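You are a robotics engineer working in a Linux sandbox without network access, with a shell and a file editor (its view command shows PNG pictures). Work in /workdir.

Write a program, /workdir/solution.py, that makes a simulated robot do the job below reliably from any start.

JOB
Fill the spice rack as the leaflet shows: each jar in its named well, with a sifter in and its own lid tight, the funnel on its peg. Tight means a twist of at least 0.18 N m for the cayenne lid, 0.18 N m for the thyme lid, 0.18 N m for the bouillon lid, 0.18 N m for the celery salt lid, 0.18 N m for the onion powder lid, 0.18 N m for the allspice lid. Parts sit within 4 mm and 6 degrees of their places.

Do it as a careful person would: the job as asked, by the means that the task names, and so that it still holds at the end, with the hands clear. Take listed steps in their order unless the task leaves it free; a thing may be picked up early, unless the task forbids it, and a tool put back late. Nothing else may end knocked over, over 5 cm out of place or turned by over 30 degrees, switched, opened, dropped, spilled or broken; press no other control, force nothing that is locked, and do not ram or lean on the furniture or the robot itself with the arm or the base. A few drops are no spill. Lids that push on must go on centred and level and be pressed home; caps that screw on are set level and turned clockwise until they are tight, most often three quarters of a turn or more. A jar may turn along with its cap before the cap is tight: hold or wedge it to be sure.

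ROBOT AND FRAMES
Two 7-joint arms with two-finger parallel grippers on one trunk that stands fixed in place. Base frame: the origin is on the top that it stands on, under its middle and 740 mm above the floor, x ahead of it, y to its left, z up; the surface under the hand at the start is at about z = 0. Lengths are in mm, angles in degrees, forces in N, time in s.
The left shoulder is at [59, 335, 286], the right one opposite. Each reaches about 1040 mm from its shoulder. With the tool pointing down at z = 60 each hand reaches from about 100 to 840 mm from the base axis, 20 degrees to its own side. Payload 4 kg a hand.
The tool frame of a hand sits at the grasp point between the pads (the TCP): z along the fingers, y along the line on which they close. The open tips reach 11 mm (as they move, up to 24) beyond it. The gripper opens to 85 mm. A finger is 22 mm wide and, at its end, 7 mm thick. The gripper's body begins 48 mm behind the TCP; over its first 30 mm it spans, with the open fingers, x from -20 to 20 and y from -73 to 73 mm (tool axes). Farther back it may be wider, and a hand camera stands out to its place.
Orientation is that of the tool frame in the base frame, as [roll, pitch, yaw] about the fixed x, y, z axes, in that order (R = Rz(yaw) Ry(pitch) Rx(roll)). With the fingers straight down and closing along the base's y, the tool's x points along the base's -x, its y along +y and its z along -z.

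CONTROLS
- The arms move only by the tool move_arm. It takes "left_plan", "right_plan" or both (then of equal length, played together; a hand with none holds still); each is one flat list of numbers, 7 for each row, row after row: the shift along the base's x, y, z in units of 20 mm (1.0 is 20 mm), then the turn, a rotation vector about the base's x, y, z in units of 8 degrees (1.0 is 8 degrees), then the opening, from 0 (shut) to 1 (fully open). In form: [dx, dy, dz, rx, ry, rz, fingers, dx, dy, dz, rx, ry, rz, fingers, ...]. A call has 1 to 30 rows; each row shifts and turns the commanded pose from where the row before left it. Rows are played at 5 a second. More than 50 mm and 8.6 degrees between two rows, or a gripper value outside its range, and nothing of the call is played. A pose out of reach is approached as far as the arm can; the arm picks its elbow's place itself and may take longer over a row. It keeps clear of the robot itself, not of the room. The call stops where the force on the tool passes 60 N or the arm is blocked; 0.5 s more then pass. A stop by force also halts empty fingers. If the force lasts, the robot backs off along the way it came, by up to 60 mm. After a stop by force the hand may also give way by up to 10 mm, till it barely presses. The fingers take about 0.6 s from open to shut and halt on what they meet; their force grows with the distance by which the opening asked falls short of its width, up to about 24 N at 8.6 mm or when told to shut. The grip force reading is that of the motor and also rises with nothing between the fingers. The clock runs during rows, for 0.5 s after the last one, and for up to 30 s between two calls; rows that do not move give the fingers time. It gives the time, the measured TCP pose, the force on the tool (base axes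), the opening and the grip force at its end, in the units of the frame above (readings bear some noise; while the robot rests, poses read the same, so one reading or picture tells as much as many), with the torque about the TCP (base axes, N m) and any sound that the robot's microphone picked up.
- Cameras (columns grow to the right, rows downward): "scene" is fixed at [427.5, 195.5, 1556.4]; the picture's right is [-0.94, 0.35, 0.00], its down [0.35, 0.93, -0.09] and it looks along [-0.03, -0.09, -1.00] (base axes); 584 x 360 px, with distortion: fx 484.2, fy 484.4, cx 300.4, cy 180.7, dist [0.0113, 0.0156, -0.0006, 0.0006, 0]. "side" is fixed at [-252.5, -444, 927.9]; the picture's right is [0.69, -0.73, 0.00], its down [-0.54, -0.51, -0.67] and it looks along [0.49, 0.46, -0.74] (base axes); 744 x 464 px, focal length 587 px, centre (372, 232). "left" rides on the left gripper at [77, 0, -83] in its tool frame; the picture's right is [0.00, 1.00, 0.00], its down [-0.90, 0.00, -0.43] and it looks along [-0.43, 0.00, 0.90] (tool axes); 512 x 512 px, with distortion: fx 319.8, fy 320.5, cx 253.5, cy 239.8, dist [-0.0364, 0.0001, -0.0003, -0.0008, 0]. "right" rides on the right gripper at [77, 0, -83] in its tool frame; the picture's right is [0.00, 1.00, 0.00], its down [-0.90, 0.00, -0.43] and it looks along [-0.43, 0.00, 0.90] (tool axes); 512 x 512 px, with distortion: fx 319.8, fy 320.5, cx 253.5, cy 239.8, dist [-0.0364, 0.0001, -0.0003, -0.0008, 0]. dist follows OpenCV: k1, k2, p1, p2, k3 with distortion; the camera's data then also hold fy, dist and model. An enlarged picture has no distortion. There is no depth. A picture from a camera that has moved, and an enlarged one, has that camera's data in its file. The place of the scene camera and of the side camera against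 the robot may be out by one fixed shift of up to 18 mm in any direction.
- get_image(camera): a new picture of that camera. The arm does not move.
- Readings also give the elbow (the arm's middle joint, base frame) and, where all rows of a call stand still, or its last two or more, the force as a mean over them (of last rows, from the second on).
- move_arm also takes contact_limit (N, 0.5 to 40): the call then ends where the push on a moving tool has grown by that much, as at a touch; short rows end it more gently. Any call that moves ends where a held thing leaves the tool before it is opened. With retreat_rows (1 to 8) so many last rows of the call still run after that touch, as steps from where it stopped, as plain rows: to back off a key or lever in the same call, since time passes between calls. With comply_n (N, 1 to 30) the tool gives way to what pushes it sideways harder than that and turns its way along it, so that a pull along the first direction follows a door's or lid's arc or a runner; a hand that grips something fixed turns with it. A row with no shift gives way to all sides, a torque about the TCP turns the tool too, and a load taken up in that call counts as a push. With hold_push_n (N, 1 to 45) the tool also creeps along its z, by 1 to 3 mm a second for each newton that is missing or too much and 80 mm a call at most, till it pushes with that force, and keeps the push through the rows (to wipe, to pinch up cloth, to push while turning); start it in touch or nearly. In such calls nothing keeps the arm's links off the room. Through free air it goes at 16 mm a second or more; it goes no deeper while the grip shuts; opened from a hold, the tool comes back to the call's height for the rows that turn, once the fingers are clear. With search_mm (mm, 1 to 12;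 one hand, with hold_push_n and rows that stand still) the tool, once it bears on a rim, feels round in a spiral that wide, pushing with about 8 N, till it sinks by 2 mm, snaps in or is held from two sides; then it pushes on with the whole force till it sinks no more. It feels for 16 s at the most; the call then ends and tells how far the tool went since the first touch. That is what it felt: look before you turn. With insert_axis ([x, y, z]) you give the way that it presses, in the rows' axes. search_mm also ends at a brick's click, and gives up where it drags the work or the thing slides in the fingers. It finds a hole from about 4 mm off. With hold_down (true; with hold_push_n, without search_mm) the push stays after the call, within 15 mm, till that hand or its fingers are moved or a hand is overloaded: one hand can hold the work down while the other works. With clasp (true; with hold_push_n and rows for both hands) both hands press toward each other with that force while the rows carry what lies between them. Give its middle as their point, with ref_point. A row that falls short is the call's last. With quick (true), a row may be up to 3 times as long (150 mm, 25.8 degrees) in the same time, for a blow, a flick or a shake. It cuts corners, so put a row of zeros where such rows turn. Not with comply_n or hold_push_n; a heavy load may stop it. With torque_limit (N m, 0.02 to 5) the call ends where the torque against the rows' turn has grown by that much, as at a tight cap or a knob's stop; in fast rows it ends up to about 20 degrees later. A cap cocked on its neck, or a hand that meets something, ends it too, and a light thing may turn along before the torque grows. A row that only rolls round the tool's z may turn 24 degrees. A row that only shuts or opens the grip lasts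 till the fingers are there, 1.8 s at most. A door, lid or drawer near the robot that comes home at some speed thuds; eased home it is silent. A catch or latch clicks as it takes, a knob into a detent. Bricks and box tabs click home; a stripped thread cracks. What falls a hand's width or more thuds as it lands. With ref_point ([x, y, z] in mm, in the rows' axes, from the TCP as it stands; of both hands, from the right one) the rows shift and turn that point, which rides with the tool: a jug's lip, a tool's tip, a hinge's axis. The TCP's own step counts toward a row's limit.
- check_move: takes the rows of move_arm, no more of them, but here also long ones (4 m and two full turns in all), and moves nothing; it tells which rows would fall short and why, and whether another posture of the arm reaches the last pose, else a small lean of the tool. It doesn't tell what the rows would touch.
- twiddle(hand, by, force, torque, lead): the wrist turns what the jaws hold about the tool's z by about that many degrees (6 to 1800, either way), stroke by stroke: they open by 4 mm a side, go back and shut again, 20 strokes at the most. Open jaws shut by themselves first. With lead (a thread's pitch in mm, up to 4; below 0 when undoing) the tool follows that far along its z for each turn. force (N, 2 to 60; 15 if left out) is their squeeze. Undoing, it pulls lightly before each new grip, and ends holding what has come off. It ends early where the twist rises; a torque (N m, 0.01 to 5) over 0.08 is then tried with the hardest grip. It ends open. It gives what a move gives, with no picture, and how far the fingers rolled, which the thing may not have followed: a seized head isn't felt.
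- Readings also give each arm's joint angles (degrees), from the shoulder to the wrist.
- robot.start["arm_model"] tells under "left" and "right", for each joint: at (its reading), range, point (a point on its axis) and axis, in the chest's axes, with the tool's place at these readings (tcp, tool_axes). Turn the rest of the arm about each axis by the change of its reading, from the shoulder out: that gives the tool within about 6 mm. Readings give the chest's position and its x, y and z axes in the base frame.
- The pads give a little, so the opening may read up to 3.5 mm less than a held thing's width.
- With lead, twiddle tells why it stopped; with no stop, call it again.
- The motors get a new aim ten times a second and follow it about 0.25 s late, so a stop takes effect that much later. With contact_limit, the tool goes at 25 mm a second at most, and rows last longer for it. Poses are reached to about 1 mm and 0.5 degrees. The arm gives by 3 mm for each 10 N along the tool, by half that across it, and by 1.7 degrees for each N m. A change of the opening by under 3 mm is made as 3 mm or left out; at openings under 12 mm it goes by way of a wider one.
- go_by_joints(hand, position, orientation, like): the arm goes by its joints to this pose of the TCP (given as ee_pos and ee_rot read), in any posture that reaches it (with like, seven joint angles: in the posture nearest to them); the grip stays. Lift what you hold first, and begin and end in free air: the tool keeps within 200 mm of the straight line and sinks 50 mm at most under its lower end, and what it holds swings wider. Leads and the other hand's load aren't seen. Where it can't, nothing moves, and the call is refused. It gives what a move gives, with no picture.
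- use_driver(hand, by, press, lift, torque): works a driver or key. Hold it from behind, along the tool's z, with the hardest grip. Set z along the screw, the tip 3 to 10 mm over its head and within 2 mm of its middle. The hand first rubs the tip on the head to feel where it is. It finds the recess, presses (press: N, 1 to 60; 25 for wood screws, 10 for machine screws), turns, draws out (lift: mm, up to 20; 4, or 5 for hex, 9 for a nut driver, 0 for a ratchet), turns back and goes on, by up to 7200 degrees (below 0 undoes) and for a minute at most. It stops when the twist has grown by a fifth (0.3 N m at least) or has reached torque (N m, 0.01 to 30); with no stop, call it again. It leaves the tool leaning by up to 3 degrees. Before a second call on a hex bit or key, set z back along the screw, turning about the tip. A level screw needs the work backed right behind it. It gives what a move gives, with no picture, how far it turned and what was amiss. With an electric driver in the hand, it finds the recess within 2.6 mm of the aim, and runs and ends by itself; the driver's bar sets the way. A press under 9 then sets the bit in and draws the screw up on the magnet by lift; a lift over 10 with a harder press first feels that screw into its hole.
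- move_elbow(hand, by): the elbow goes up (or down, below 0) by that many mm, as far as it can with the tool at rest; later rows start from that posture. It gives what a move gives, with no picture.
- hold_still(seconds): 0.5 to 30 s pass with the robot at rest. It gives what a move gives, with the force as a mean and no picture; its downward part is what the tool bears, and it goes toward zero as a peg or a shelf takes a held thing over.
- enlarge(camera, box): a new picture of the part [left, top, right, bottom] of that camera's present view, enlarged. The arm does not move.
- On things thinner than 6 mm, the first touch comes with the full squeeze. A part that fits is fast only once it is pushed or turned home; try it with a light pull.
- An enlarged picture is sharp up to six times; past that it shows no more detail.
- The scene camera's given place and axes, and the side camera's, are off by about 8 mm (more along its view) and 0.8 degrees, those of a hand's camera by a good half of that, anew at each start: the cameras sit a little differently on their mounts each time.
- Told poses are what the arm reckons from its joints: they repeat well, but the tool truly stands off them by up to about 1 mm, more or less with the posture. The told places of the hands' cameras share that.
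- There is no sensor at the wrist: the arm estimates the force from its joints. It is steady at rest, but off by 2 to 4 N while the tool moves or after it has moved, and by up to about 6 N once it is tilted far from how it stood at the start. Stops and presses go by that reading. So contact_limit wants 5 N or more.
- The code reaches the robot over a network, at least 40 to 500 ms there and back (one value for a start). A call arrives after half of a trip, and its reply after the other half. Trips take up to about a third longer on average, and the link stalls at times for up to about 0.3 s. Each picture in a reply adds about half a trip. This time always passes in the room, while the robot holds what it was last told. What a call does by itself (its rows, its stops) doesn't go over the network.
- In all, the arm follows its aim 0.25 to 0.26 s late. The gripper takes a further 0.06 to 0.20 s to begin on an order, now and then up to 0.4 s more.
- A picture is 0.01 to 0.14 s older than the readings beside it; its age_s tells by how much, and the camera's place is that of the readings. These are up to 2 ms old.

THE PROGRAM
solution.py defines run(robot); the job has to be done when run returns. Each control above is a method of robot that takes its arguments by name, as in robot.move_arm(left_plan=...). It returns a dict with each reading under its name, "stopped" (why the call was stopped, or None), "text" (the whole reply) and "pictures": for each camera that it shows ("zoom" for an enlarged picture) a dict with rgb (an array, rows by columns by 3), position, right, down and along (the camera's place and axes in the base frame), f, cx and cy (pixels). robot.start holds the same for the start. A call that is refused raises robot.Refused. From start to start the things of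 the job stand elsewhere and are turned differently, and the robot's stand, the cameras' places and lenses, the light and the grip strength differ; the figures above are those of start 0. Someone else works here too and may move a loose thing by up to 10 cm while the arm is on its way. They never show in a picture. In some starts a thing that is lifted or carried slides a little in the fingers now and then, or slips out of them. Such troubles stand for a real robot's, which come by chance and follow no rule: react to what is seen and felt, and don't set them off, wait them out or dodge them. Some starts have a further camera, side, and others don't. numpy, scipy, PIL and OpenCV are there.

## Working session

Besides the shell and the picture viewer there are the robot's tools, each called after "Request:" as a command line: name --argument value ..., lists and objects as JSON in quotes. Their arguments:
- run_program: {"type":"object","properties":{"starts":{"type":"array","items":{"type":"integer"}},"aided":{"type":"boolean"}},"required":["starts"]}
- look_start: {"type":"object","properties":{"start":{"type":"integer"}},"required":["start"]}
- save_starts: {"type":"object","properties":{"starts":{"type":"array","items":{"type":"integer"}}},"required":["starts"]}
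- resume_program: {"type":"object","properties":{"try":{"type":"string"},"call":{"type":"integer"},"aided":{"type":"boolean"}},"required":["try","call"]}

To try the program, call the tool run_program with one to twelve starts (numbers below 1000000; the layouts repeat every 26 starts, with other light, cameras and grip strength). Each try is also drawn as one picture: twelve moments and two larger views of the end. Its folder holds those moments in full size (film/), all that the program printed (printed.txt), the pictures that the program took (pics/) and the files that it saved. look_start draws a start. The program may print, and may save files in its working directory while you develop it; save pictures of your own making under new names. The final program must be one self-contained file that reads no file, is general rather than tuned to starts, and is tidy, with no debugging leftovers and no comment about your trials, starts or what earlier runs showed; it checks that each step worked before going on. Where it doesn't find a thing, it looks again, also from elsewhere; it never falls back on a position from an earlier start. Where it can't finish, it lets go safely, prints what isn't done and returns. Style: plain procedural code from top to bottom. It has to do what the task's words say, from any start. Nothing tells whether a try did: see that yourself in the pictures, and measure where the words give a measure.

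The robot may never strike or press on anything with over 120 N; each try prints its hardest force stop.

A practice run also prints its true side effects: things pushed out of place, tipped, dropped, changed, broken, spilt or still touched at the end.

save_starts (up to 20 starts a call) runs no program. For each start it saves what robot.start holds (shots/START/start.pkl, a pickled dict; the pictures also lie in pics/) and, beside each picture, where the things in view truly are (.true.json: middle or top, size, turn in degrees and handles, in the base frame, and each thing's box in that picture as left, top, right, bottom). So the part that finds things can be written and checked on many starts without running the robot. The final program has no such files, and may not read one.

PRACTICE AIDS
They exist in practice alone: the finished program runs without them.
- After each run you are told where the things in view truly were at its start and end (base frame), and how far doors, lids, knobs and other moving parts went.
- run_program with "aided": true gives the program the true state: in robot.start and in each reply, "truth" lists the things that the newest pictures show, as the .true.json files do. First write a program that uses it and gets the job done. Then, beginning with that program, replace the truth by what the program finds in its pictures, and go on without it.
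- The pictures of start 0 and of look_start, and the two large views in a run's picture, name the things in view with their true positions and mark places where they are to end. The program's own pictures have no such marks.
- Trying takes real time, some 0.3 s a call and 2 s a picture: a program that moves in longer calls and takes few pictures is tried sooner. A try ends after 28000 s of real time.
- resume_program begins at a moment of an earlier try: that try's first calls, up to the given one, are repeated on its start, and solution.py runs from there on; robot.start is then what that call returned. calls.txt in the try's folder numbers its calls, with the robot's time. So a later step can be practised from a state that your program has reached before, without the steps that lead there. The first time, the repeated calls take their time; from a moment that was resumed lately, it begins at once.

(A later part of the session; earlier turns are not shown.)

```bash
cd /workdir; cat src/4_look.py
```

```text
# ---------------------------------------------------------------------------------------------
# Looking around
# ---------------------------------------------------------------------------------------------

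def snapshot(hand):
    picture = call("get_image", camera=hand)["pictures"][hand]
    if hand not in world["wood"]:
        world["wood"][hand] = wood_colour([picture])
    return make_view(picture, world["wood"][hand], world["mount"][hand], tool(hand), reading(hand, "grip_width"))


def usable(hand, stances, room=25):
    """Those of the stances that the empty hand can take."""
    stances = [s for s in stances if in_reach(hand, s)]
    if not stances:
        return []
    gaps = clearance(stances, hand_points(FULL_OPENING), obstacles() + arm_solids(other_hand(hand)))
    return [s for s, gap in zip(stances, gaps) if gap >= room]


def around_shoulder(hand, radius, around, height, turned=0):
    """An upright stance; around counts outward from straight ahead."""
    around *= 1 if hand == "left" else -1
    return np.array([*(shoulder(hand) + spin(around) @ [radius, 0, 0])[:2], height, around + turned, 0])


def viewpoint(point, height, azimuth):
    """The upright stance that brings a point to the middle of the picture's open part."""
    return np.array([*(point[:2] + spin(azimuth)[:2, 0] * (0.22 * height - 65)), height, azimuth, 0])


def park(hand, work=()):
    """Take the hand out of the way, high up on its own side and far from the places of work."""
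    def distance(stance):
        return min([np.hypot(*(stance[:2] - place[:2])) for place in [world["rack"], *work]] + [420])

    places = [around_shoulder(hand, radius, around, 380) for around in (45, 70, 20, 95, -10, -35) for radius in (320, 240, 170)]
    places = sorted(usable(hand, places, 45), key=lambda place: -distance(place))
    if any(np.linalg.norm(place[:3] - tool(hand)[0]) < 10 and distance(place) > distance(places[0]) - 30 for place in places):
        return
    any(travel(hand, place) for place in places)


def views_from(hand, choices):
    """A picture from the first usable stance of each list."""
    world["opening"][hand] = FULL_OPENING if not held(hand) else 0
    for stances in choices:
        if any(travel(hand, stance) for stance in usable(hand, stances, 35)[:2]):
            yield snapshot(hand)


def views_round(hand, point, heights):
    """Pictures of a place from all round."""
    outward, sense = bearing(point[:2] - shoulder(hand)[:2]), -1 if turn_now(hand) > 0 else 1
    return views_from(hand, [[viewpoint(point, z, outward + sense * turned) for z in (height, 200, 330, 420)]
                             for turned, height in zip((-135, -45, 45, 135), heights)])


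def sweep(hand, height, turned, angles):
    """Pictures from a circle round the shoulder, drawn in where something is in the way."""
    turned *= 1 if hand == "left" else -1
    return views_from(hand, [[around_shoulder(hand, radius, around, height, turned) for radius in (400, 310, 220)]
                             for around in angles])


def first_views():
    """Draw both hands up and back, where nothing can be in the way, and look over the table."""
    for hand in sorted(HANDS, key=lambda h: -abs(tool(h)[0][1])):
        start, goal = stance_of(hand), np.array([260, 220 if hand == "left" else -220, 460, 180, -10])
        up = raised(start, max(340 - start[2], 0))
        play(hand, [up] + swing(hand, up, goal, turn_now(hand), 0))
        square_elbow(hand)
    return {hand: [snapshot(hand)] for hand in HANDS}


def calibrate(hand, views):
    """Fit the camera's mount, and with it the rack's place, to all views that show the empty rack."""
    shape, sightings = rack_outline(), []
    for view in views:
        score, place = find_rack(view)
        if score > 0.6:
            pose, fit = fit_outline(view, shape, standing(place), (8, 8, 6, 1.5, 1.5, 3), 4)
            if fit > 0.6:
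                sightings.append((view, find_edges(view, shape, pose, 1.5), pose[[0, 1, 5]]))
    sightings = [s for s in sightings if np.hypot(*(s[2] - sightings[-1][2])[:2]) < 30]
    if not sightings:
        return
    known = world["calibrated"] and np.hypot(*(world["rack"] - sightings[-1][2])[:2]) < 15

    def misses(figures):
        mount, place, strays = figures[:6], figures[6:9], figures[9:].reshape(-1, 3)
        parts = [edge_misses(mounted(view, mount), shape, standing(place) + [*stray, 0, 0, 0], edges)[edges[2] > 0.06]
                 for (view, edges, _), stray in zip(sightings, strays)]
        return np.concatenate([np.arcsinh(part / 0.4) * 0.4 / 0.6 for part in parts]
                              + [mount / [3, 3, 4, 0.5, 0.5, 0.5], strays.ravel() / 0.4,
                                 known * wrap(place - world["rack"]) / [0.7, 0.7, 0.2]])

    figures = least_squares(misses, np.r_[np.zeros(6), sightings[-1][2], np.zeros(3 * len(sightings))]).x
    world["mount"][hand] = figures[:6]
    if not known and len(sightings) > 2:
        world["rack"], world["calibrated"] = figures[6:9], True


def get_bearings():
    """Find the rack, the leaflet and the loose things, and calibrate both cameras; tells whether the rack is there."""
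    views = first_views()
    score, rack = max((find_rack(views[hand][0]) for hand in HANDS), key=lambda found: found[0])
    for hand, around in itertools.product(HANDS, (-40, 0, 40)):
        if score < 0.6:
            for view in views_from(hand, [[around_shoulder(hand, 200, around, 480)]]):
                views[hand].append(view)
                score, rack = max((score, rack), find_rack(view), key=lambda found: found[0])
    if score < 0.6:
        return False
    score, leaflet = find_leaflet(views["left"] + views["right"], rack)
    if score < 0.25:
        away = rack[2] + (0 if (spin(rack[2]) @ [0, 1, 0])[:2] @ rack[:2] > 0 else 180)
        leaflet = np.array([*placed((0, 100, 0), (*rack[:2], away))[:2], away])
    world.update(rack=rack, leaflet=leaflet)
    for hand in sorted(HANDS, key=lambda h: np.hypot(*(rack - shoulder(h))[:2])):
        park(other_hand(hand))
        views[hand] += views_round(hand, placed((-32, 0, 0), world["rack"]), (260, 180, 260, 180))
        views[hand] += sweep(hand, 400, 90, (-85, -45, -5, 35, 75, 115))
        calibrate(hand, views[hand])
    take_note([mounted(view, world["mount"][hand]) for hand in HANDS for view in views[hand]])
    return True


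# ---------------------------------------------------------------------------------------------
# Keeping track of the things
# ---------------------------------------------------------------------------------------------

def sort_for(kind, spice):
    """The sort of thing that a step needs; the sifters are all alike."""
    return {"kind": kind, "spice": None if kind == "sifter" else spice}


def is_like(one, other, within=None):
    alike = (one["kind"], one["spice"]) == (other["kind"], other["spice"])
    return alike and (within is None or np.hypot(*(one["pose"] - other["pose"])[:2]) < within)


def without(things, thing):
    return [other for other in things if other is not thing]


def is_loose(thing):
    return not thing["hand"] and not thing["seat"]


def has_fallen(thing):
    """Whether a loose thing does anything but stand upright on the table."""
    return not thing["seat"] and (thing["pose"][4] != 0 or abs(thing["pose"][2]) > 1)


def one_is_missing(sort):
    return sum(is_like(sort, thing) for thing in world["things"]) < (len(SPICES) if sort["kind"] == "sifter" else 1)


def explained(sighting, solids):
    """Whether the line of sight through a sighting's top meets one of these solids."""
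    camera = sighting["camera"]
    ray = sighting["pose"][:3] + [0, 0, SHAPES[sighting["kind"]][2] - 6] - camera
    points = camera + np.linspace(0.2, -camera[2] / ray[2], 100)[:, None] * ray
    return any(distances(points, solid).min() < 0 for solid in solids)


def evidence(sightings):
    return max(s["score"] for s in sightings) + 0.03 * min(len(sightings) - 1, 3)


def is_doubtful(sighting):
    return sum(is_like(sighting, miss, 15) for miss in world["misses"]) > 1


def add_thing(sort, pose):
    world["things"].append({"kind": sort["kind"], "spice": sort["spice"], "pose": pose, "hand": None, "seat": None, "failed": []})


def take_note(views):
    """Bring the list of things that stand on the table up to date with what these views show."""
    solids = fixtures() + [thing_solid(thing) for thing in world["things"] if thing["seat"] or (is_loose(thing) and has_fallen(thing))]
    sightings = [s for view in views for s in find_things(view) if not explained(s, solids) and not is_doubtful(s)]
    unseen = []
    for thing in filter(is_loose, world["things"]):
        if any(is_like(s, thing, 8) and s["score"] > 0.7 for s in sightings):
            solids.append(thing_solid(thing))
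        elif not has_fallen(thing):
            unseen.append(thing)
    sightings = [s for s in sightings if not explained(s, solids)]
    while sightings:
        group = max(([other for other in sightings if is_like(s, other, 10)] for s in sightings), key=evidence)
        if evidence(group) < 0.82:
            return
        best = max(group, key=lambda s: s["score"])
        found = dict(best, pose=np.r_[np.median([s["pose"][:2] for s in group], 0), best["pose"][2:]])
        gone = [t for t in unseen if is_like(t, found, 35) or (not one_is_missing(found) and is_like(t, found, 150)
                and any(in_sight(view, posed(body_points(t["kind"]), t["pose"])).all() for view in views))]
        accepted = gone or one_is_missing(found)
        if gone:
            thing = min(gone, key=lambda t: np.linalg.norm((t["pose"] - found["pose"])[:2]))
            thing.update(pose=found["pose"], failed=[])
            unseen = without(unseen, thing)
        elif accepted:
            add_thing(found, found["pose"])
            world["ground"].append(found["pose"][:2])
        sightings = [s for s in sightings if not is_like(s, found, 10) and s is not best
                     and not (accepted and explained(s, [thing_solid(found)]))]


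def landing_places(step):
    """A grid over the work place: on the table, on the rack and on what is in it."""
    span = np.arange(-650, 650, step)
    spots = placed(grid(span, span, [0]), world["rack"])
    for solid in rack_solids(world["rack"])[:3] + [thing_solid(thing) for thing in world["things"] if thing["seat"]]:
        over = distances(spots * [1, 1, 0] + [0, 0, solid[0][2]], solid) < 0
        spots[over, 2] = np.maximum(spots[over, 2], solid[0][2] + solid[2][2])
    return spots.reshape(len(span), len(span), 3)


def find_fallen(views, sort):
    """Add a thing that has fallen to the list, if these views agree on where and how it lies."""
    kind, spice, step = sort["kind"], sort["spice"], 4
    known = [t for t in world["things"] if not t["hand"] and (not t["seat"] or is_like(t, sort))]
    views = [hiding(view, known) for view in views]
    spots, colour = landing_places(step), SPICES[spice][0] if spice else "white"
    pixels = [project(view, spots + [0, 0, 36 if kind == "jar" else 14]) for view in views]
    votes, seen = (sum(sample(view[name] & view["open"], p) for view, p in zip(views, pixels)) for name in (colour, "open"))
    inside, outside = (cv2.filter2D(votes / np.maximum(seen, 2), -1, ring_kernel(*radii, step)) for radii in ((0, 12), (40, 50)))
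    solids, matches = fixtures(), []
    for cell in peaks(inside - outside, 0.25, 5)[:12]:
        watching = [view for view in views if in_sight(view, spots[cell][None] + [0, 0, 14])[0]]
        if len(watching) > 1 and all(distances(spots[cell] + [0, 0, 14], solid) > 8 for solid in solids):
            pose, likeness = match_resting(watching, kind, spice, spots[cell])
            note("candidate", kind, spots[cell], middle_of(kind, pose), pose[4:], len(watching), likeness)
            if likeness > 0.72 and not is_doubtful(dict(sort, pose=pose)):
                matches.append((likeness, pose))
    if matches:
        add_thing(sort, max(matches, key=lambda match: match[0])[1])


def look_for(sorts, hand, near=None, fallen=True):
    """Look from one place after another, round a place or all over, until none of these sorts is missing."""
    for hand in (hand, other_hand(hand)):
        if not any(map(one_is_missing, sorts)):
            break
        if near is None:
            park(other_hand(hand))
            views = itertools.chain(sweep(hand, 300, -90, (135, 100, 65, 30, -5, -40, -70, -100, -130)),
                                    sweep(hand, 330, 0, (-130, -100, -65, -30, 5, 40, 75, 110)))
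        else:
            park(other_hand(hand), [near])
            above = [viewpoint(near, z, stance_of(hand)[3]) for z in (260, 330)]
            views = itertools.chain(views_from(hand, [above]), views_round(hand, near, (300,) * 4))
        recent = []
        for view in views:
            take_note([view])
            recent = recent[-4:] + [view]
            for sort in sorts:
                if fallen and len(recent) > 2 and one_is_missing(sort):
                    find_fallen(recent, sort)
            if not any(map(one_is_missing, sorts)):
                break


def look_again(hand, thing):
    """Strike a thing off the list, and look for it round the place where it was last."""
    world["things"] = without(world["things"], thing)
    look_for([thing], hand, middle_of(thing["kind"], thing["pose"]))
```

```bash
cd /workdir; cat src/5_task.py
```

```text
# ---------------------------------------------------------------------------------------------
# Picking up and setting down. A grip is the held thing's foot in the tool frame and the lean at
# which the tool holds it upright.
# ---------------------------------------------------------------------------------------------

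def grasp_stance(thing, azimuth, lean):
    """Where the tool takes a thing; deeper on one that has fallen, but clear of what it lies on."""
    kind, pose = thing["kind"], thing["pose"]
    height, _, width = GRIPS[kind]
    tips = np.array([*posed(np.array([0, 0, height]), pose), azimuth, lean])
    if has_fallen(thing):
        tips = backed(tips, -7)
        tips[2] = max(tips[2], lowest(kind, pose) + (1.5 if lean else 3) + 11 * abs(np.sin(np.radians(lean))))
    return backed(tips, tip_reach(width))


def grip_on(tool_pose, pose):
    position, axes = tool_pose
    foot, top = (posed(np.array([[0, 0, 0], [0, 0, 1]]), pose) - position) @ axes
    return foot, np.degrees(np.arctan2((top - foot)[0], -(top - foot)[2]))


def held_pose(thing):
    (position, axes), stance = tool(thing["hand"]), stance_of(thing["hand"])
    return np.array([*position + axes @ thing["grip"][0], 0, wrap(thing["grip"][1] - stance[4]), stance[3]])


def holding_stance(grip, foot, azimuth, pitch=0):
    """The stance in which a thing held by this grip has its foot at that point, upright or with that pitch."""
    lean = np.clip(wrap(grip[1] - pitch), LEANS[0], LEANS[-1])
    return np.array([*foot[:3] - heading(azimuth, lean) @ grip[0], azimuth, lean])


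def landing(grip):
    """The pitch nearest to upright in which the hand can lay down what it holds by this grip."""
    return next(pitch for pitch in (0, 90, -90, 180) if LEANS[0] - 12 < wrap(grip[1] - pitch) < LEANS[-1] + 12)


def holds(hand, kind):
    return reading(hand, "grip_width") > 0.7 * GRIPS[kind][2]


def ranked(hand, stances, opening, solids, rises):
    """The stances that the hand can come down to along its own axis, each with a cost, best first."""
    stances = [s for s in stances if all(in_reach(hand, backed(s, rise)) for rise in rises)]
    if not stances:
        return []
    points, parked = hand_points(opening), shoulder(other_hand(hand))
    solids = solids + [rod(parked, parked + [0, 0, 480], 90)]
    rooms = np.min([clearance([backed(s, rise) for s in stances], points, solids) for rise in rises], 0)
    spans = [np.linalg.norm(wrist_from_shoulder(hand, backed(s, rises[-1]))) for s in stances]
    costs = [40 / min(room, 20) + abs(wrist_turn(hand, s)) / 60 + abs(s[4]) / 10 + max(span - 670, 290 - span, 0) / 10
             if room > 2 else np.inf for s, room, span in zip(stances, rooms, spans)]
    return [(costs[i], stances[i]) for i in np.argsort(costs) if costs[i] < np.inf]


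def grasps(hand, thing, leans):
    """The hand's ways to take a thing, each with a cost; best are those that let it be stood upright."""
    pose = thing["pose"]
    step = 180 if pose[4] % 180 else 90 if thing["kind"] == "jar" else 15
    stances = [grasp_stance(thing, azimuth, lean) for lean in leans for azimuth in pose[5] + np.arange(0, 360, step)]
    stances = [s for s in stances if not any(h == hand and abs(wrap(s[3:] - failed[3:])).max() < 8 for h, failed in thing["failed"])]
    options = ranked(hand, stances, GRIPS[thing["kind"]][1], obstacles(thing), (0, 25, 60, FIRST_LOOK))
    return sorted(((cost + abs(landing(grip_on(tool_at(s), pose))) / 3, s) for cost, s in options), key=lambda option: option[0])


def right_way_up(view, spice, pose):
    """A lid's pose, turned over if the end that the camera sees tells so."""
    ray = camera_from(view, pose) - [0, 0, LID_HEIGHT / 2]
    if abs(ray[2]) < 0.25 * np.linalg.norm(ray):
        return pose
    facing, away = (pose, turned_over("lid", pose))[::1 if ray[2] > 0 else -1]
    finer, _ = measure(view, "lid", spice, facing, (3, 3, 0, 0, 0, 5 * (pose[4] % 180 != 0)), 3)
    note("hollow", hollowness(view, finer))
    return away if hollowness(view, finer) > 0.5 else facing


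def locate(view, thing):
    """A thing's pose from close by, or None if it isn't at its place."""
    kind, spice, pose = thing["kind"], thing["spice"], thing["pose"]
    if has_fallen(thing):
        found = match_paint([view], kind, spice, [pose], 4)[1] > 0.45
    else:
        pose, score = recognise(view, kind, spice, pose, pose[5] + np.arange(-45, 45, 3))
        found = score > (0.4 if kind == "funnel" else 0.6)
        if kind == "jar":
            finer, fit = measure(view, kind, spice, pose, (2, 2, 0, 0, 0, 4), 2.5)
            pose, score = (finer, score) if fit > 0.6 else match_resting([view], kind, spice, pose[:3])
            found = score > 0.6
        elif not found:
            pose, score = match_paint([view], kind, spice, [thing["pose"]], 8)
            found = score > 0.7
    note("locate", kind, spice, pose, (pose - thing["pose"])[[0, 1, 5]], found)
    if found and kind == "lid":
        return right_way_up(view, spice, pose)
    return pose if found else None


def go_down(hand, thing, stance):
    """Bring the open fingers down round a thing, looking twice on the way; gives what went wrong, or None."""
    for rise in (LAST_LOOK, 0):
        view, expected = snapshot(hand), thing["pose"]
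        if rise:
            take_note([view])
        pose = locate(view, thing)
        if pose is None:
            return "gone"
        thing["pose"] = pose
        twist = wrap(pose[5] - expected[5], 90) if thing["kind"] == "jar" else 0
        if np.linalg.norm((pose - expected)[:5]) > 8 or abs(twist) > 16:
            return "moved"
        stance = grasp_stance(thing, stance[3] + twist, stance[4])
        if slide(hand, backed(stance, rise), 15, contact_limit=7):
            return "blocked"
    return None


def close_on(hand, thing):
    """Shut the fingers and tell whether they have the thing; a sifter that feels too narrow is upside down."""
    kind = thing["kind"]
    set_fingers(hand, 0)
    spare = reading(hand, "grip_width") - GRIPS[kind][2]
    if not holds(hand, kind) or (spare > 4 and not has_fallen(thing)):
        set_fingers(hand, GRIPS[kind][1])
        return False
    if kind == "sifter" and spare < -4 and not has_fallen(thing):
        thing["pose"] = turned_over(kind, thing["pose"])
    offset, lean = grip_on(tool(hand), thing["pose"])
    thing.update(hand=hand, grip=(offset * [1, 0, 1], lean))
    return True


def pick_up(hand, thing, stance):
    """Take a loose thing; tells whether the hand has it."""
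    world["opening"][hand], world["hand"] = GRIPS[thing["kind"]][1], hand
    park(other_hand(hand), [stance])
    if not travel(hand, backed(stance, FIRST_LOOK)):
        thing["failed"].append((hand, stance))
        return False
    trouble = go_down(hand, thing, stance)
    if not trouble and close_on(hand, thing):
        slide(hand, raised(stance_of(hand), 20), 10)
        return still_holds(hand, thing)
    note("grasp failed", trouble, thing["kind"], stance_of(hand) - stance, reading(hand, "grip_width"))
    slide(hand, backed(stance, FIRST_LOOK))
    if trouble != "moved":
        thing["failed"].append((hand, stance))
    if trouble == "gone" or (trouble != "moved" and has_fallen(thing)):
        world["misses"].append(thing)
        look_again(hand, thing)
    return False


def still_holds(hand, thing):
    """Whether the thing is still in the hand; if it has slipped out, look for it."""
    if holds(hand, thing["kind"]):
        return True
    note("slipped", thing["kind"], stance_of(hand), reading(hand, "grip_width"))
    thing["pose"], thing["hand"] = held_pose(thing), None
    look_again(hand, thing)
    return False


def let_go(hand, thing, rise):
    thing["pose"], thing["hand"], thing["failed"] = held_pose(thing), None, []
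    set_fingers(hand, GRIPS[thing["kind"]][2] + 12)
    slide(hand, backed(stance_of(hand), rise), 25)


def free_spots():
    """Bare places on the table among the things that stood there, each with the room round it."""
    ground = np.array(world["ground"])
    hull = cv2.convexHull(np.float32([*ground, world["rack"][:2]]))
    spots = grid(*(np.arange(low, high, 30) for low, high in zip(ground.min(0), ground.max(0))), [0])
    spots = np.array([s for s in spots if cv2.pointPolygonTest(hull, tuple(s[:2]), True) > 15
                      and np.hypot(*(ground - s[:2]).T).min() < 110] + [[*place, 0] for place in ground])
    rooms = np.min([distances(spots + [0, 0, z], solid) for solid in obstacles() for z in (10, 90)], 0)
    return [(spot, room) for spot, room in zip(spots, rooms) if room > 35]


def set_down(hand, thing, takers):
    """Lay the held thing on a bare spot, as upright as may be and where one of the takers gets it well."""
    def rough_cost(spot, room):
        reaches = {h: np.hypot(*(spot - shoulder(h))[:2]) for h in HANDS}
        return (np.linalg.norm(spot - tool(hand)[0]) / 60 - min(room, 90) / 5 + max(reaches[hand] - 620, 0) / 5
                + 50 * (not any(280 < reaches[taker] < 650 for taker in takers)))

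    kind, pitch = thing["kind"], landing(thing["grip"])
    solids, options = obstacles(), []
    for spot, room in sorted(free_spots(), key=lambda free: rough_cost(*free))[:24]:
        stances = [holding_stance(thing["grip"], resting(kind, spot, pitch, azimuth), azimuth, pitch) for azimuth in range(0, 360, 30)]
        for cost, stance in ranked(hand, stances, GRIPS[kind][1], solids, (0, 25, 60, FIRST_LOOK))[:2]:
            there = dict(thing, pose=resting(kind, spot, pitch, stance[3]), failed=[])
            next_cost = min([c for taker in takers for c, _ in grasps(taker, there, LEANS[::2] if pitch else [0])[:1]] + [70])
            options.append((rough_cost(spot, room) + cost + next_cost, stance))
    for _, stance in sorted(options, key=lambda option: option[0]):
        park(other_hand(hand), [stance])
        if travel(hand, raised(stance, 20)) or not holds(hand, kind):
            break
    if still_holds(hand, thing):
        slide(hand, raised(stance_of(hand), -lowest(kind, held_pose(thing)) - 10), 3, contact_limit=6)
        let_go(hand, thing, FIRST_LOOK)
        thing["pose"] = resting(kind, middle_of(kind, thing["pose"]) * [1, 1, 0], pitch, thing["pose"][5])
        if pitch % 180:
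            look_again(hand, thing)


# ---------------------------------------------------------------------------------------------
# Fitting the parts into the rack
# ---------------------------------------------------------------------------------------------

def seat_pose(kind, spice):
    """Where a part's foot rests in the rack; for a lid, where it meets the thread."""
    foot = PEG if kind == "funnel" else np.add(SPICES[spice][2], (0, 0, FITS[kind][0] - WELL_DEPTH))
    return np.array([*placed(foot, world["rack"]), 0, 0, world["rack"][2]])


def placings(hand, kind, spice):
    """Azimuths at which the hand can fit a part, each with a cost, best first."""
    part = {"kind": kind, "seat": (kind, spice), "pose": seat_pose(kind, spice)}
    turns = {"lid": (90 + STROKE / 2, 270 + STROKE / 2), "funnel": (0, 90, 180, 270)}.get(kind, (90, 270))
    stances = [grasp_stance(part, part["pose"][5] + turned, 0) for turned in turns]
    if kind == "lid":
        stances = [s for s in stances if wrist_turn(hand, s) - STROKE > -160]
    return [(cost, stance[3]) for cost, stance in ranked(hand, stances, GRIPS[kind][2] + 10, fixtures(), (0, sum(FITS[kind][1:3])))]


def move_rack(place):
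    """Take the rack, and all that is in it, to be at this place."""
    for thing in world["things"]:
        if thing["seat"]:
            inside = (thing["pose"][:3] - [*world["rack"][:2], 0]) @ spin(world["rack"][2])
            thing["pose"] = np.array([*placed(inside, place), 0, 0, place[2]])
    world["rack"] = place


def rack_pose(view, place, doubt):
    filled = [thing for thing in world["things"] if thing["seat"]]
    empty = [spice for spice in SPICES if not any(thing["seat"] == ("jar", spice) for thing in filled)]
    shape = np.vstack([rack_outline(empty), peg_outline()])
    return fit_outline(hiding(view, filled), shape, standing(place), (doubt, doubt, 1, 0, 0, doubt / 3), doubt)


def find_rack_again(hand):
    for view in views_round(hand, world["rack"], (300,) * 4):
        score, place = find_rack(view)
        if score > 0.4:
            move_rack(place)
            pose, fit = rack_pose(view, place, 5)
            if fit > 0.45:
                move_rack(pose[[0, 1, 5]])
                return


def take_aim(hand, thing, spice):
    """Measure the held part and its seat in one picture; gives the seat's pose, or None if it isn't seen."""
    view, kind = snapshot(hand), thing["kind"]
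    pose, fit = measure(view, kind, thing["spice"], held_pose(thing), (4, 4, 1, 0, 3, 0), 3)
    note("held", kind, grip_on(tool(hand), pose)[0] - thing["grip"][0], grip_on(tool(hand), pose)[1] - thing["grip"][1], fit)
    if fit > 0.5:
        thing["grip"] = grip_on(tool(hand), pose)
    thing["pose"], seat = held_pose(thing), seat_pose(kind, spice)
    view = hiding(view, [thing])
    if kind in ("jar", "funnel"):
        pose, fit = rack_pose(view, world["rack"], 3)
        if fit > 0.45:
            move_rack(pose[[0, 1, 5]])
        found = seat_pose(kind, spice) + [0, 0, pose[2], 0, 0, 0]
    else:
        below = "jar" if kind == "sifter" else "sifter"
        start = seat_pose(below, spice)
        nearer = [t for t in world["things"] if t["seat"] and np.hypot(*(t["pose"][:2] - view["place"][:2]))
                  < np.hypot(*(start[:2] - view["place"][:2])) - 10]
        pose, fit = measure(hiding(view, nearer), below, spice, start, (3, 3, 1, 0, 0, 1), 3)
        found = seat + [*(pose - start)[:3], 0, 0, 0]
    note("seat", kind, spice, found - seat, fit)
    return found if fit > 0.45 else None


def press(hand, force):
    call("move_arm", **{hand + "_plan": [0.0] * 7 * 6}, hold_push_n=force)


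def insert(hand, thing, seat, azimuth, nudges):
    """Ease the part down into its seat, a little to one side and another if it lands on the rim."""
    _, entry, _, force = FITS[thing["kind"]]
    gap = entry + 4
    for nudge in nudges:
        stance = holding_stance(thing["grip"], seat[:3] + nudge, azimuth)
        slide(hand, raised(stance, gap + 4), 20)
        play(hand, [raised(stance, z) for z in np.arange(gap + 1, -6, -3)], contact_limit=8)
        touch = held_pose(thing)[2] - seat[2]
        if touch < entry - 2.5 and holds(hand, thing["kind"]):
            press(hand, force)
        gap = held_pose(thing)[2] - seat[2]
        note("insert", thing["kind"], nudge[:2], "touch", touch, "gap", gap, stance_of(hand) - stance, reading(hand, "ft_force"))
        if not holds(hand, thing["kind"]):
            return False
        if gap < 2.7:
            return True
    return False


def tighten(hand, lid):
    """Screw the seated lid home, and off again if it jams early; tells whether it is tight."""
    stance, rolled = stance_of(hand), 0
    lid["pose"][:2] -= tool(hand)[1][:2, 1] * lid["grip"][0][1]
    set_fingers(hand, GRIPS["lid"][2] + 9)
    slide(hand, grasp_stance(lid, stance[3], 0))
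    for _ in range(4):
        reply = call("twiddle", hand=hand, by=720, force=20, torque=TORQUE, lead=THREAD_LEAD)
        note("twiddle", reply.get("fingers rolled"), reply["stopped"], stance_of(hand) - stance)
        rolled += abs(reply.get("fingers rolled", 0))
        if "rose to the torque" in (reply["stopped"] or ""):
            if rolled > LEAST_TURN:
                return True
            call("twiddle", hand=hand, by=-rolled - 90, force=20, lead=-THREAD_LEAD)
            rolled = 0
    return False


def sits(hand, thing):
    """Whether a fitted part is seen in its place, from close by or else from elsewhere."""
    seat = thing["pose"]
    for view in itertools.chain([snapshot(hand)], views_round(hand, seat, (seat[2] + 130,) * 4)):
        pose, fit = measure(view, thing["kind"], thing["spice"], seat, (2, 2, 3, 0, 0, 1), 3)
        note("check", thing["kind"], thing["seat"][1], pose - seat, fit)
        if fit > 0.5 and np.hypot(*(pose - seat)[:2]) < 3.5 and abs(pose - seat)[2] < 5:
            return True
    return False


def put_in(hand, thing, spice):
    """Fit the held part into the rack and check it; tells whether it is in."""
    kind = thing["kind"]
    _, entry, hover, _ = FITS[kind]
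    for nudges in NUDGES:
        for _, azimuth in placings(hand, kind, spice):
            arrived = travel(hand, raised(holding_stance(thing["grip"], seat_pose(kind, spice), azimuth), entry + hover))
            if not still_holds(hand, thing):
                return False
            if arrived:
                break
        else:
            return False
        seat = take_aim(hand, thing, spice)
        if seat is None:
            find_rack_again(hand)
            continue
        azimuth += wrap(seat[5] + 90 - azimuth, 90) * (kind == "jar")
        if insert(hand, thing, seat, azimuth, nudges):
            break
        slide(hand, raised(stance_of(hand), hover), 20)
    else:
        return False
    thing.update(seat=(kind, spice), pose=held_pose(thing))
    fast = kind != "lid" or tighten(hand, thing)
    let_go(hand, thing, 60)
    thing["pose"] = seat - [0, 0, THREAD_DEPTH * (kind == "lid"), 0, 0, 0]
    return fast and sits(hand, thing)


# ---------------------------------------------------------------------------------------------
# The job
# ---------------------------------------------------------------------------------------------

def best_grasp(things, takers):
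    """What has fallen comes first; else best is an upright hand that can also fit the part."""
    fallen = [thing for thing in things if has_fallen(thing)]
    standing_up = [thing for thing in things if not has_fallen(thing)]
    for choice, hands, leans in ((fallen, HANDS, LEANS), (standing_up, takers, [0]), (standing_up, HANDS, [0]), (standing_up, HANDS, LEANS)):
        options = [(cost + takers.get(hand, 0) + 2 * (hand != world["hand"]), hand, thing, stance)
                   for thing in choice for hand in hands for cost, stance in grasps(hand, thing, leans)[:1]]
        if options:
            return min(options, key=lambda option: option[0])[1:]
    return None


def fit_part(kind, spice):
    """Find a part, take it and fit it, by way of the table if it has to be righted or handed over; tells whether that worked."""
    sort = sort_for(kind, spice)
    for _ in range(14):
        if not any(is_like(thing, sort) for thing in filter(is_loose, world["things"])):
            look_for([sort], world["hand"])
        things = [thing for thing in filter(is_loose, world["things"]) if is_like(thing, sort)]
        takers = {hand: cost for hand in HANDS for cost, _ in placings(hand, kind, spice)[:1]}
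        choice = best_grasp(things, takers) if takers else None
        if choice is None:
            return False
        hand, thing, stance = choice
        note("take", kind, spice, hand, stance, thing["pose"])
        if not pick_up(hand, thing, stance):
            continue
        if hand in takers and stance[4] == 0 and not has_fallen(thing) and put_in(hand, thing, spice):
            return True
        if thing["seat"]:
            return False
        if thing["hand"]:
            set_down(hand, thing, takers)
    return False


def run(robot):
    world.update(robot=robot, readings=dict(robot.start), opening=dict.fromkeys(HANDS, FULL_OPENING), hand=HANDS[0],
                 wood={}, mount={hand: np.zeros(6) for hand in HANDS}, calibrated=False,
                 rack=None, leaflet=None, things=[], misses=[], ground=[])
    if not get_bearings():
        print("Nothing is done: the rack was not found.")
        return
    steps = ([("jar", spice) for spice in SPICES] + [("sifter", spice) for spice in SPICES]
             + [("lid", spice) for spice in LID_ORDER] + [("funnel", None)])
    look_for([sort_for(*step) for step in steps], world["hand"], fallen=False)
    undone = []
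    for kind, spice in steps:
        if any(spice == other for _, other in undone) or not fit_part(kind, spice):
            undone.append((kind, spice))
    for hand in (world["hand"], other_hand(world["hand"])):
        park(hand)
    if undone:
        print("Not done:", ", ".join(f"{spice} {kind}" if spice else kind for kind, spice in undone))
    else:
        print("The rack is filled.")
```

```bash
cd /workdir; cat dev/rec.py dev/build.py dev/mocktask.py dev/ed.py dev/t10.py dev/t7.py dev/t4.py dev/droptest.py
```

```text
import pickle, time, traceback
np.set_printoptions(precision=1, suppress=True, linewidth=200)
REC=[]; LOG=open('log.txt','w')
def note(*a):
    s=f"{world['readings']['t']:7.1f} "+' '.join(f'{x:.2f}' if isinstance(x,(float,np.floating)) else str(x) for x in a)
    LOG.write(s+'\n'); LOG.flush()
    if a[0] in ('slipped','grasp failed','STOP','FAILED','lose'): print(s[:150])
_snapshot=snapshot
def snapshot(hand):
    v=_snapshot(hand)
    REC.append(dict(hand=hand,tool=tool(hand),opening=float(reading(hand,'grip_width')),t=world['readings']['t'],joints=reading(hand,'joint angles'),tag=traceback.extract_stack()[-2].name,
                    things=[dict(t) for t in world['things']],rack=world.get('rack')))
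    note('pic',len(REC)-1,hand,REC[-1]['tag'])
    return v
def dump():
    pickle.dump(dict(rec=REC,**{k:world.get(k) for k in ('wood','mount','rack','leaflet','things')}),open('rec.pkl','wb'))
_call=call
def call(control,**k):
    r=_call(control,**k); s=r.get('stopped')
    if s and 'changed by as much' not in s and control!='twiddle': note('STOP',control,[stance_of(h) for h in HANDS if h+'_plan' in k or k.get('hand')==h],s[:200])
    if control=='go_by_joints': note('elbow',k['hand'],reading(k['hand'],'joint angles'))
    for l in r.get('text','').splitlines():
        if 'sound' in l or 'heard' in l or 'microphone' in l: note('sound',l)
    return r
_travel=travel
def travel(hand,goal):
    ok=_travel(hand,goal)
    if not ok: note('NO TRAVEL',hand,np.array(goal),'at',stance_of(hand),reading(hand,'joint angles'))
    return ok
_lose=lose
def lose(hand,thing):
    note('lose',thing['kind'],thing['spice'],thing['pose'][:2]); _lose(hand,thing)
_fit_part=fit_part
def fit_part(kind,spice):
    ok=_fit_part(kind,spice); note('done' if ok else 'FAILED',kind,spice); dump(); return ok
_get=get_bearings
def get_bearings():
    ok=_get(); note('bearings',world['rack'],world['leaflet'],len(world['things']),world['mount']); dump()
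    for t in world['things']: note('   ',t['kind'],t['spice'],t['pose'][[0,1,5]])
    return ok
_run=run
def run(robot):
    try: _run(robot)
    except Exception: print(traceback.format_exc()[-900:]); dump()
    print('t',world['readings']['t'])
import sys; sys.path.insert(0,'/workdir/dev')
from lib import build
if len(sys.argv)>1:
    parts=[int(c) for c in sys.argv[2]] if len(sys.argv)>2 else None
    s=build(parts)+'\n\n'+open(sys.argv[1]).read()
else: s=build()
compile(s,'solution.py','exec'); open('/workdir/solution.py','w').write(s); print(len(s.splitlines()),'lines')
from lib import *
from truth import *
from mock import Mock
import time,os
S=module();np.set_printoptions(precision=0,suppress=True,linewidth=200)
W=S.world;verbose=len(sys.argv)==2
def note(*a):
    if verbose: print(W['readings']['t'],*a)
    if a[0]=='take' and a[4][4]!=0: print('   leaned',*a[1:])
S.note=note
def bearings(n):
    st=start(n);T=truth(n);rk=[t for t in T if 'rack' in t['name']][0];rp=np.array((*rk['centre'][:2],rk['yaw']),float)
    f=f'/tmp/leaf{n}.npy'
    if not os.path.exists(f):
        vs=[S.make_view(st['pictures'][h],S.wood_colour([st['pictures'][h]]),np.zeros(6),tool_of(st['pictures'][h]),85) for h in S.HANDS]
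        sc,l=S.find_leaflet(vs,rp)
        if sc<.25:
            away=rp[2]+(0 if (S.spin(rp[2])@[0,1,0])[:2]@rp[:2]>0 else 180);l=np.array([*S.placed((0,100,0),(*rp[:2],away))[:2],away])
        if os.path.exists(f'/tmp/w{n}.pkl'): l=pickle.load(open(f'/tmp/w{n}.pkl','rb'))['leaflet']
        np.save(f,l)
    S.first_views();W.update(rack=rp,leaflet=np.load(f))
    for t in T:
        if 'rack' in t['name']: continue
        kind=t['name'].split()[-1];sp=' '.join(t['name'].split()[:-1]) if kind in('jar','lid') else None
        W['things'].append(dict(kind=kind,spice=sp,hand=None,seat=None,failed=[],pose=S.standing((*t['centre'][:2],t['yaw']))))
    if os.path.exists(f'/tmp/w{n}.pkl'): W['things']=pickle.load(open(f'/tmp/w{n}.pkl','rb'))['things']
    if n==20: W['things'].append(dict(kind='lid',spice='allspice',hand=None,seat=None,failed=[],pose=S.standing((-170,-101,0))))
    W['ground']=[t['pose'][:2] for t in W['things']]
    return True
S.snapshot=lambda h:None
S.take_note=lambda v:None
S.locate=lambda v,t:t['pose']
S.look_for=lambda *a:None
S.holds=lambda h,k:True
S.take_aim=lambda h,t,sp:S.seat_pose(t['kind'],sp)
def insert(h,t,seat,az,n): S.slide(h,S.holding_stance(t['grip'],seat,az));return True
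S.insert=insert
def tighten(h,l):
    s=S.stance_of(h);S.set_fingers(h,60);S.slide(h,s-[0,0,5,60,0]);return True
S.tighten=tighten
S.measure=lambda v,k,sp,p,d,r:(p,1)
_t=S.travel
def travel(h,g):
    ok=_t(h,g)
    if not ok: print('   NO TRAVEL',h,np.array(g),'from',S.stance_of(h),S.held(h) and S.held(h)['kind'])
    return ok
S.travel=travel
_s=S.set_down
def set_down(h,t,tk):
    p=t['pose'][:2].copy();_s(h,t,tk);print('   relay',h,t['kind'],t['spice'],p,'->',t['pose'][:2],t['hand'])
S.set_down=set_down
_sf=S.set_fingers
def set_fingers(h,o):
    _sf(h,o)
S.set_fingers=set_fingers
_r=S.reading
def reading(h,n):
    if n=='grip_width' and S.held(h): return np.array(S.GRIPS[S.held(h)['kind']][2])
    return _r(h,n)
S.reading=reading
for n in map(int,sys.argv[1:]):
    t=time.time();m=Mock(n);S.get_bearings=lambda:bearings(n);print('== layout',n);S.run(m);print('   t',m.r['t'],'calls',m.calls,'cpu',round(time.time()-t))
def sub(f,a,b,n=1):
    f='/workdir/src/'+{'M':'1_model.py','V':'2_vision.py','O':'3_motion.py','L':'4_look.py','T':'5_task.py'}[f] if len(f)==1 else f
    s=open(f).read(); assert s.count(a)>=1,(f,a); assert n==0 or s.count(a)==1,('many',f,a); open(f,'w').write(s.replace(a,b))
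def redef(f,name,text):
    """replace a top-level function"""
    import re
    f='/workdir/src/'+{'M':'1_model.py','V':'2_vision.py','O':'3_motion.py','L':'4_look.py','T':'5_task.py'}[f]
    s=open(f).read(); m=re.search(r'^def '+name+r'\(.*?(?=\n\n\n|\n*\Z)',s,re.S|re.M); assert m,name
    open(f,'w').write(s[:m.start()]+text.strip('\n')+s[m.end():] if text else s[:m.start()]+s[m.end():].lstrip('\n'))
from t7 import *
import time
S.note=lambda *a: print('     ',*[f'{x:.2f}' if isinstance(x,float) else x for x in a])
def ff(run,ids,kind,spice,drop=None):
    V(run,ids[0]); R=RUNS[run]; r=R['rec'][ids[0]]
    world.update(things=[dict(t) for t in r['things'] if not(drop is not None and t['kind']==kind and t['spice']==spice and np.hypot(*(t['pose'][:2]-drop))<60)],rack=r['rack'],leaflet=R['leaflet'],misses=[])
    n=len(world['things']); t=time.time(); find_fallen([V(run,i) for i in ids],{'kind':kind,'spice':spice})
    print(run,ids,kind,'->',[ (middle_of(kind,t['pose']),t['pose'][4:]) for t in world['things'][n:]],f'{time.time()-t:.1f}s')
if __name__=='__main__':
  a,b,c,d='023_start11','023_start16','023_start10','023_start27'
  ff(a,range(24,27),'sifter',None,(176,-125)); ff(b,range(24,27),'sifter',None,(187,-73))
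  ff(a,range(43,46),'lid','cayenne',(321,-545)); ff(b,range(37,40),'lid','thyme',(456,-152)); ff(b,range(43,46),'lid','thyme',(216,-104))
  ff(a,range(76,79),'jar','cayenne',(486,-368)); ff(c,range(55,58),'jar','thyme');ff(c,range(55,60),'jar','thyme')
  ff(a,range(82,85),'funnel',None,(146,-22)); ff(b,range(69,72),'funnel',None,(312,-178)); ff(d,range(50,53),'funnel',None,(234,19))
  ff('020_start0',range(59,62),'sifter',None); ff('020_start0',range(90,93),'sifter',None); ff('020_start0',range(90,95),'sifter',None)
  ff('022_start0',range(65,68),'lid','allspice'); ff('022_start28',range(63,66),'sifter',None);ff('022_start28',range(63,68),'sifter',None)
from t4 import *
def V(run,i):
    R=RUNS[run]=RUNS.get(run) or load_run(S,run); return R['view'](i)
def tint(v,c,r):
    P=np.array(c)+grid(*[np.linspace(-r,r,5)]*2,[0]); l=np.log(sample(v['rgb'],project(v,P))+12)
    B=np.array(c)+grid(*[np.linspace(-60,60,30)]*2,[0]); b=np.log(sample(v['rgb'],project(v,B))+12).mean(1)
    return np.array([np.median(l[:,0]-l[:,1]-.17),np.median(l[:,1]-l[:,2]-.33),np.median(l.mean(1))-np.percentile(b,60)])
if __name__=='__main__':
  a,b='023_start11','023_start16'
  for run,ids,c,r in ((a,range(24,30),(176,-125,18),5),(b,range(24,30),(187,-73,18),5),(a,range(43,49),(321,-545,23),8),(a,range(49,55),(323,-546,11),14),(b,range(37,43),(456,-152,23),8),(b,range(43,49),(216,-104,11),14),(a,range(82,86),(154,13,18),6),(b,range(69,73),(320,-193,18),6)):
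    print(run,c,*[tint(V(run,i),c,r) for i in ids])
from runs import *
from mont import mont
S=module([1,2,3,4,5]);np.set_printoptions(precision=2,suppress=True,linewidth=200)
from sol_mod import *
ims=[]
def show(v,shape,pose,label,crop=True,size=500):
    c=project(v,posed(shape[:,0],pose));m=(c.max(0)+c.min(0))/2;k=max(np.ptp(c,axis=0).max()*.62,50)
    if not crop: m=np.array([256,256.]);k=256
    sc=size/(2*k)
    M=np.array([[sc,0,size/2-sc*m[0]],[0,sc,size/2-sc*m[1]]])
    im=cv2.warpAffine(np.clip(v['rgb']*(0.55+0.45*v['open'][...,None]),0,255).astype(np.uint8)[:,:,::-1].copy(),M,(size,size),flags=cv2.INTER_CUBIC)
    e=find_edges(v,shape,pose,1.5); ok=(e[2]>.04)&(abs(edge_misses(v,shape,pose,e))<1.2)
    for p,o in zip((c-m)*sc+size/2,ok): cv2.circle(im,tuple(int(round(x*8)) for x in p),12,(255,255,0) if o else (255,0,255),-1,cv2.LINE_AA,3)
    cv2.putText(im,label,(3,14),0,.5,(255,0,0),1);ims.append(im)
RUNS={}
def at(run,t):
    R=RUNS[run]=RUNS.get(run) or load_run(S,run); i=int(np.argmin([abs(r['t']-t) for r in R['rec']])); r=R['rec'][i]
    world.update(things=[dict(t) for t in r['things']],rack=r['rack'],leaflet=R['leaflet'],readings={r['hand']+'_ee_pos':r['tool'][0],r['hand']+'_ee_rot':Rotation.from_matrix(r['tool'][1]).as_euler('xyz',degrees=True),r['hand']+'_grip_width':r['opening']})
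    th=held(r['hand'])
    if th: th['pose']=held_pose(th)
    return R['view'](i),th,r
def shape_of(v,kind,pose,spice=None):
    c=camera_from(v,pose)
    return {'jar':lambda:jar_outline(c,ANY),'lid':lambda:lid_outline(c,SPICES[spice or 'thyme'][0]),'sifter':lambda:np.vstack([holes_outline(),sifter_outline(c)]),'funnel':funnel_outline}[kind]()
def done(cols=3,w=500): mont(ims,'/workdir/v/a.png',cols,w)

def survey_drop(hand, thing, near):
    note('DROP', thing['kind'], thing['spice'], near[:3])
    above = [viewpoint(near, z, stance_of(hand)[3]) for z in (260, 330)]
    for v in itertools.chain(views_from(hand, [above]), views_round(hand, near, (200,) * 4)):
        take_note([v])
    note('truth', [t for t in world['readings'].get('truth', []) if t['name'].endswith(thing['kind']) and (thing['spice'] or '') in t['name']])
    dump()

def still_holds(hand, thing):
    if holds(hand, thing["kind"]):
        return True
    note("slipped", thing["kind"], stance_of(hand), reading(hand, "grip_width"))
    thing["pose"], thing["hand"] = held_pose(thing), None
    world["things"] = without(world["things"], thing)
    survey_drop(hand, thing, thing['pose'])
    return False

def _run(robot):
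    world.update(robot=robot, readings=dict(robot.start), opening=dict.fromkeys(HANDS, FULL_OPENING), hand=HANDS[0],
                 wood={}, mount={hand: np.zeros(6) for hand in HANDS}, calibrated=False,
                 rack=None, leaflet=None, things=[], misses=[], ground=[])
    get_bearings()
    rng = np.random.default_rng(1)
    hand = 'left'; n = 0
    while world['readings']['t'] < 900:
        if n % 12 == 0:
            hand = other_hand(hand); park(other_hand(hand))
        n += 1
        kind = ('jar', 'lid', 'sifter', 'funnel', 'lid', 'jar')[n % 6]
        things = [t for t in world['things'] if t['kind'] == kind]
        rng.shuffle(things)
        for thing in things:
            g = grasps(hand, thing, [0])[:1]
            if g and np.hypot(*(thing['pose'][:2] - shoulder(other_hand(hand))[:2])) > 300: break
        else:
            continue
        park(other_hand(hand), [g[0][1]])
        if not pick_up(hand, thing, g[0][1]) or not still_holds(hand, thing):
            continue
        home = raised(stance_of(hand), -20)
        goal = np.array([*placed((-32, 0, 0), world['rack'])[:2], 220, home[3], 0])
        travel(hand, goal)
        if not still_holds(hand, thing): continue
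        pose, fit = measure(snapshot(hand), kind, thing["spice"], held_pose(thing), (4, 4, 4, 0, 3, 0), 3)
        note('held', kind, grip_on(hand, pose)[0] - thing['grip'][0], grip_on(hand, pose)[1], fit)
        travel(hand, raised(home, 20))
        if not still_holds(hand, thing): continue
        slide(hand, raised(home, -3), 4, contact_limit=6)
        let_go(hand, thing, 60)
        thing["pose"] = standing(thing["pose"][[0, 1, 5]])
    dump()
```

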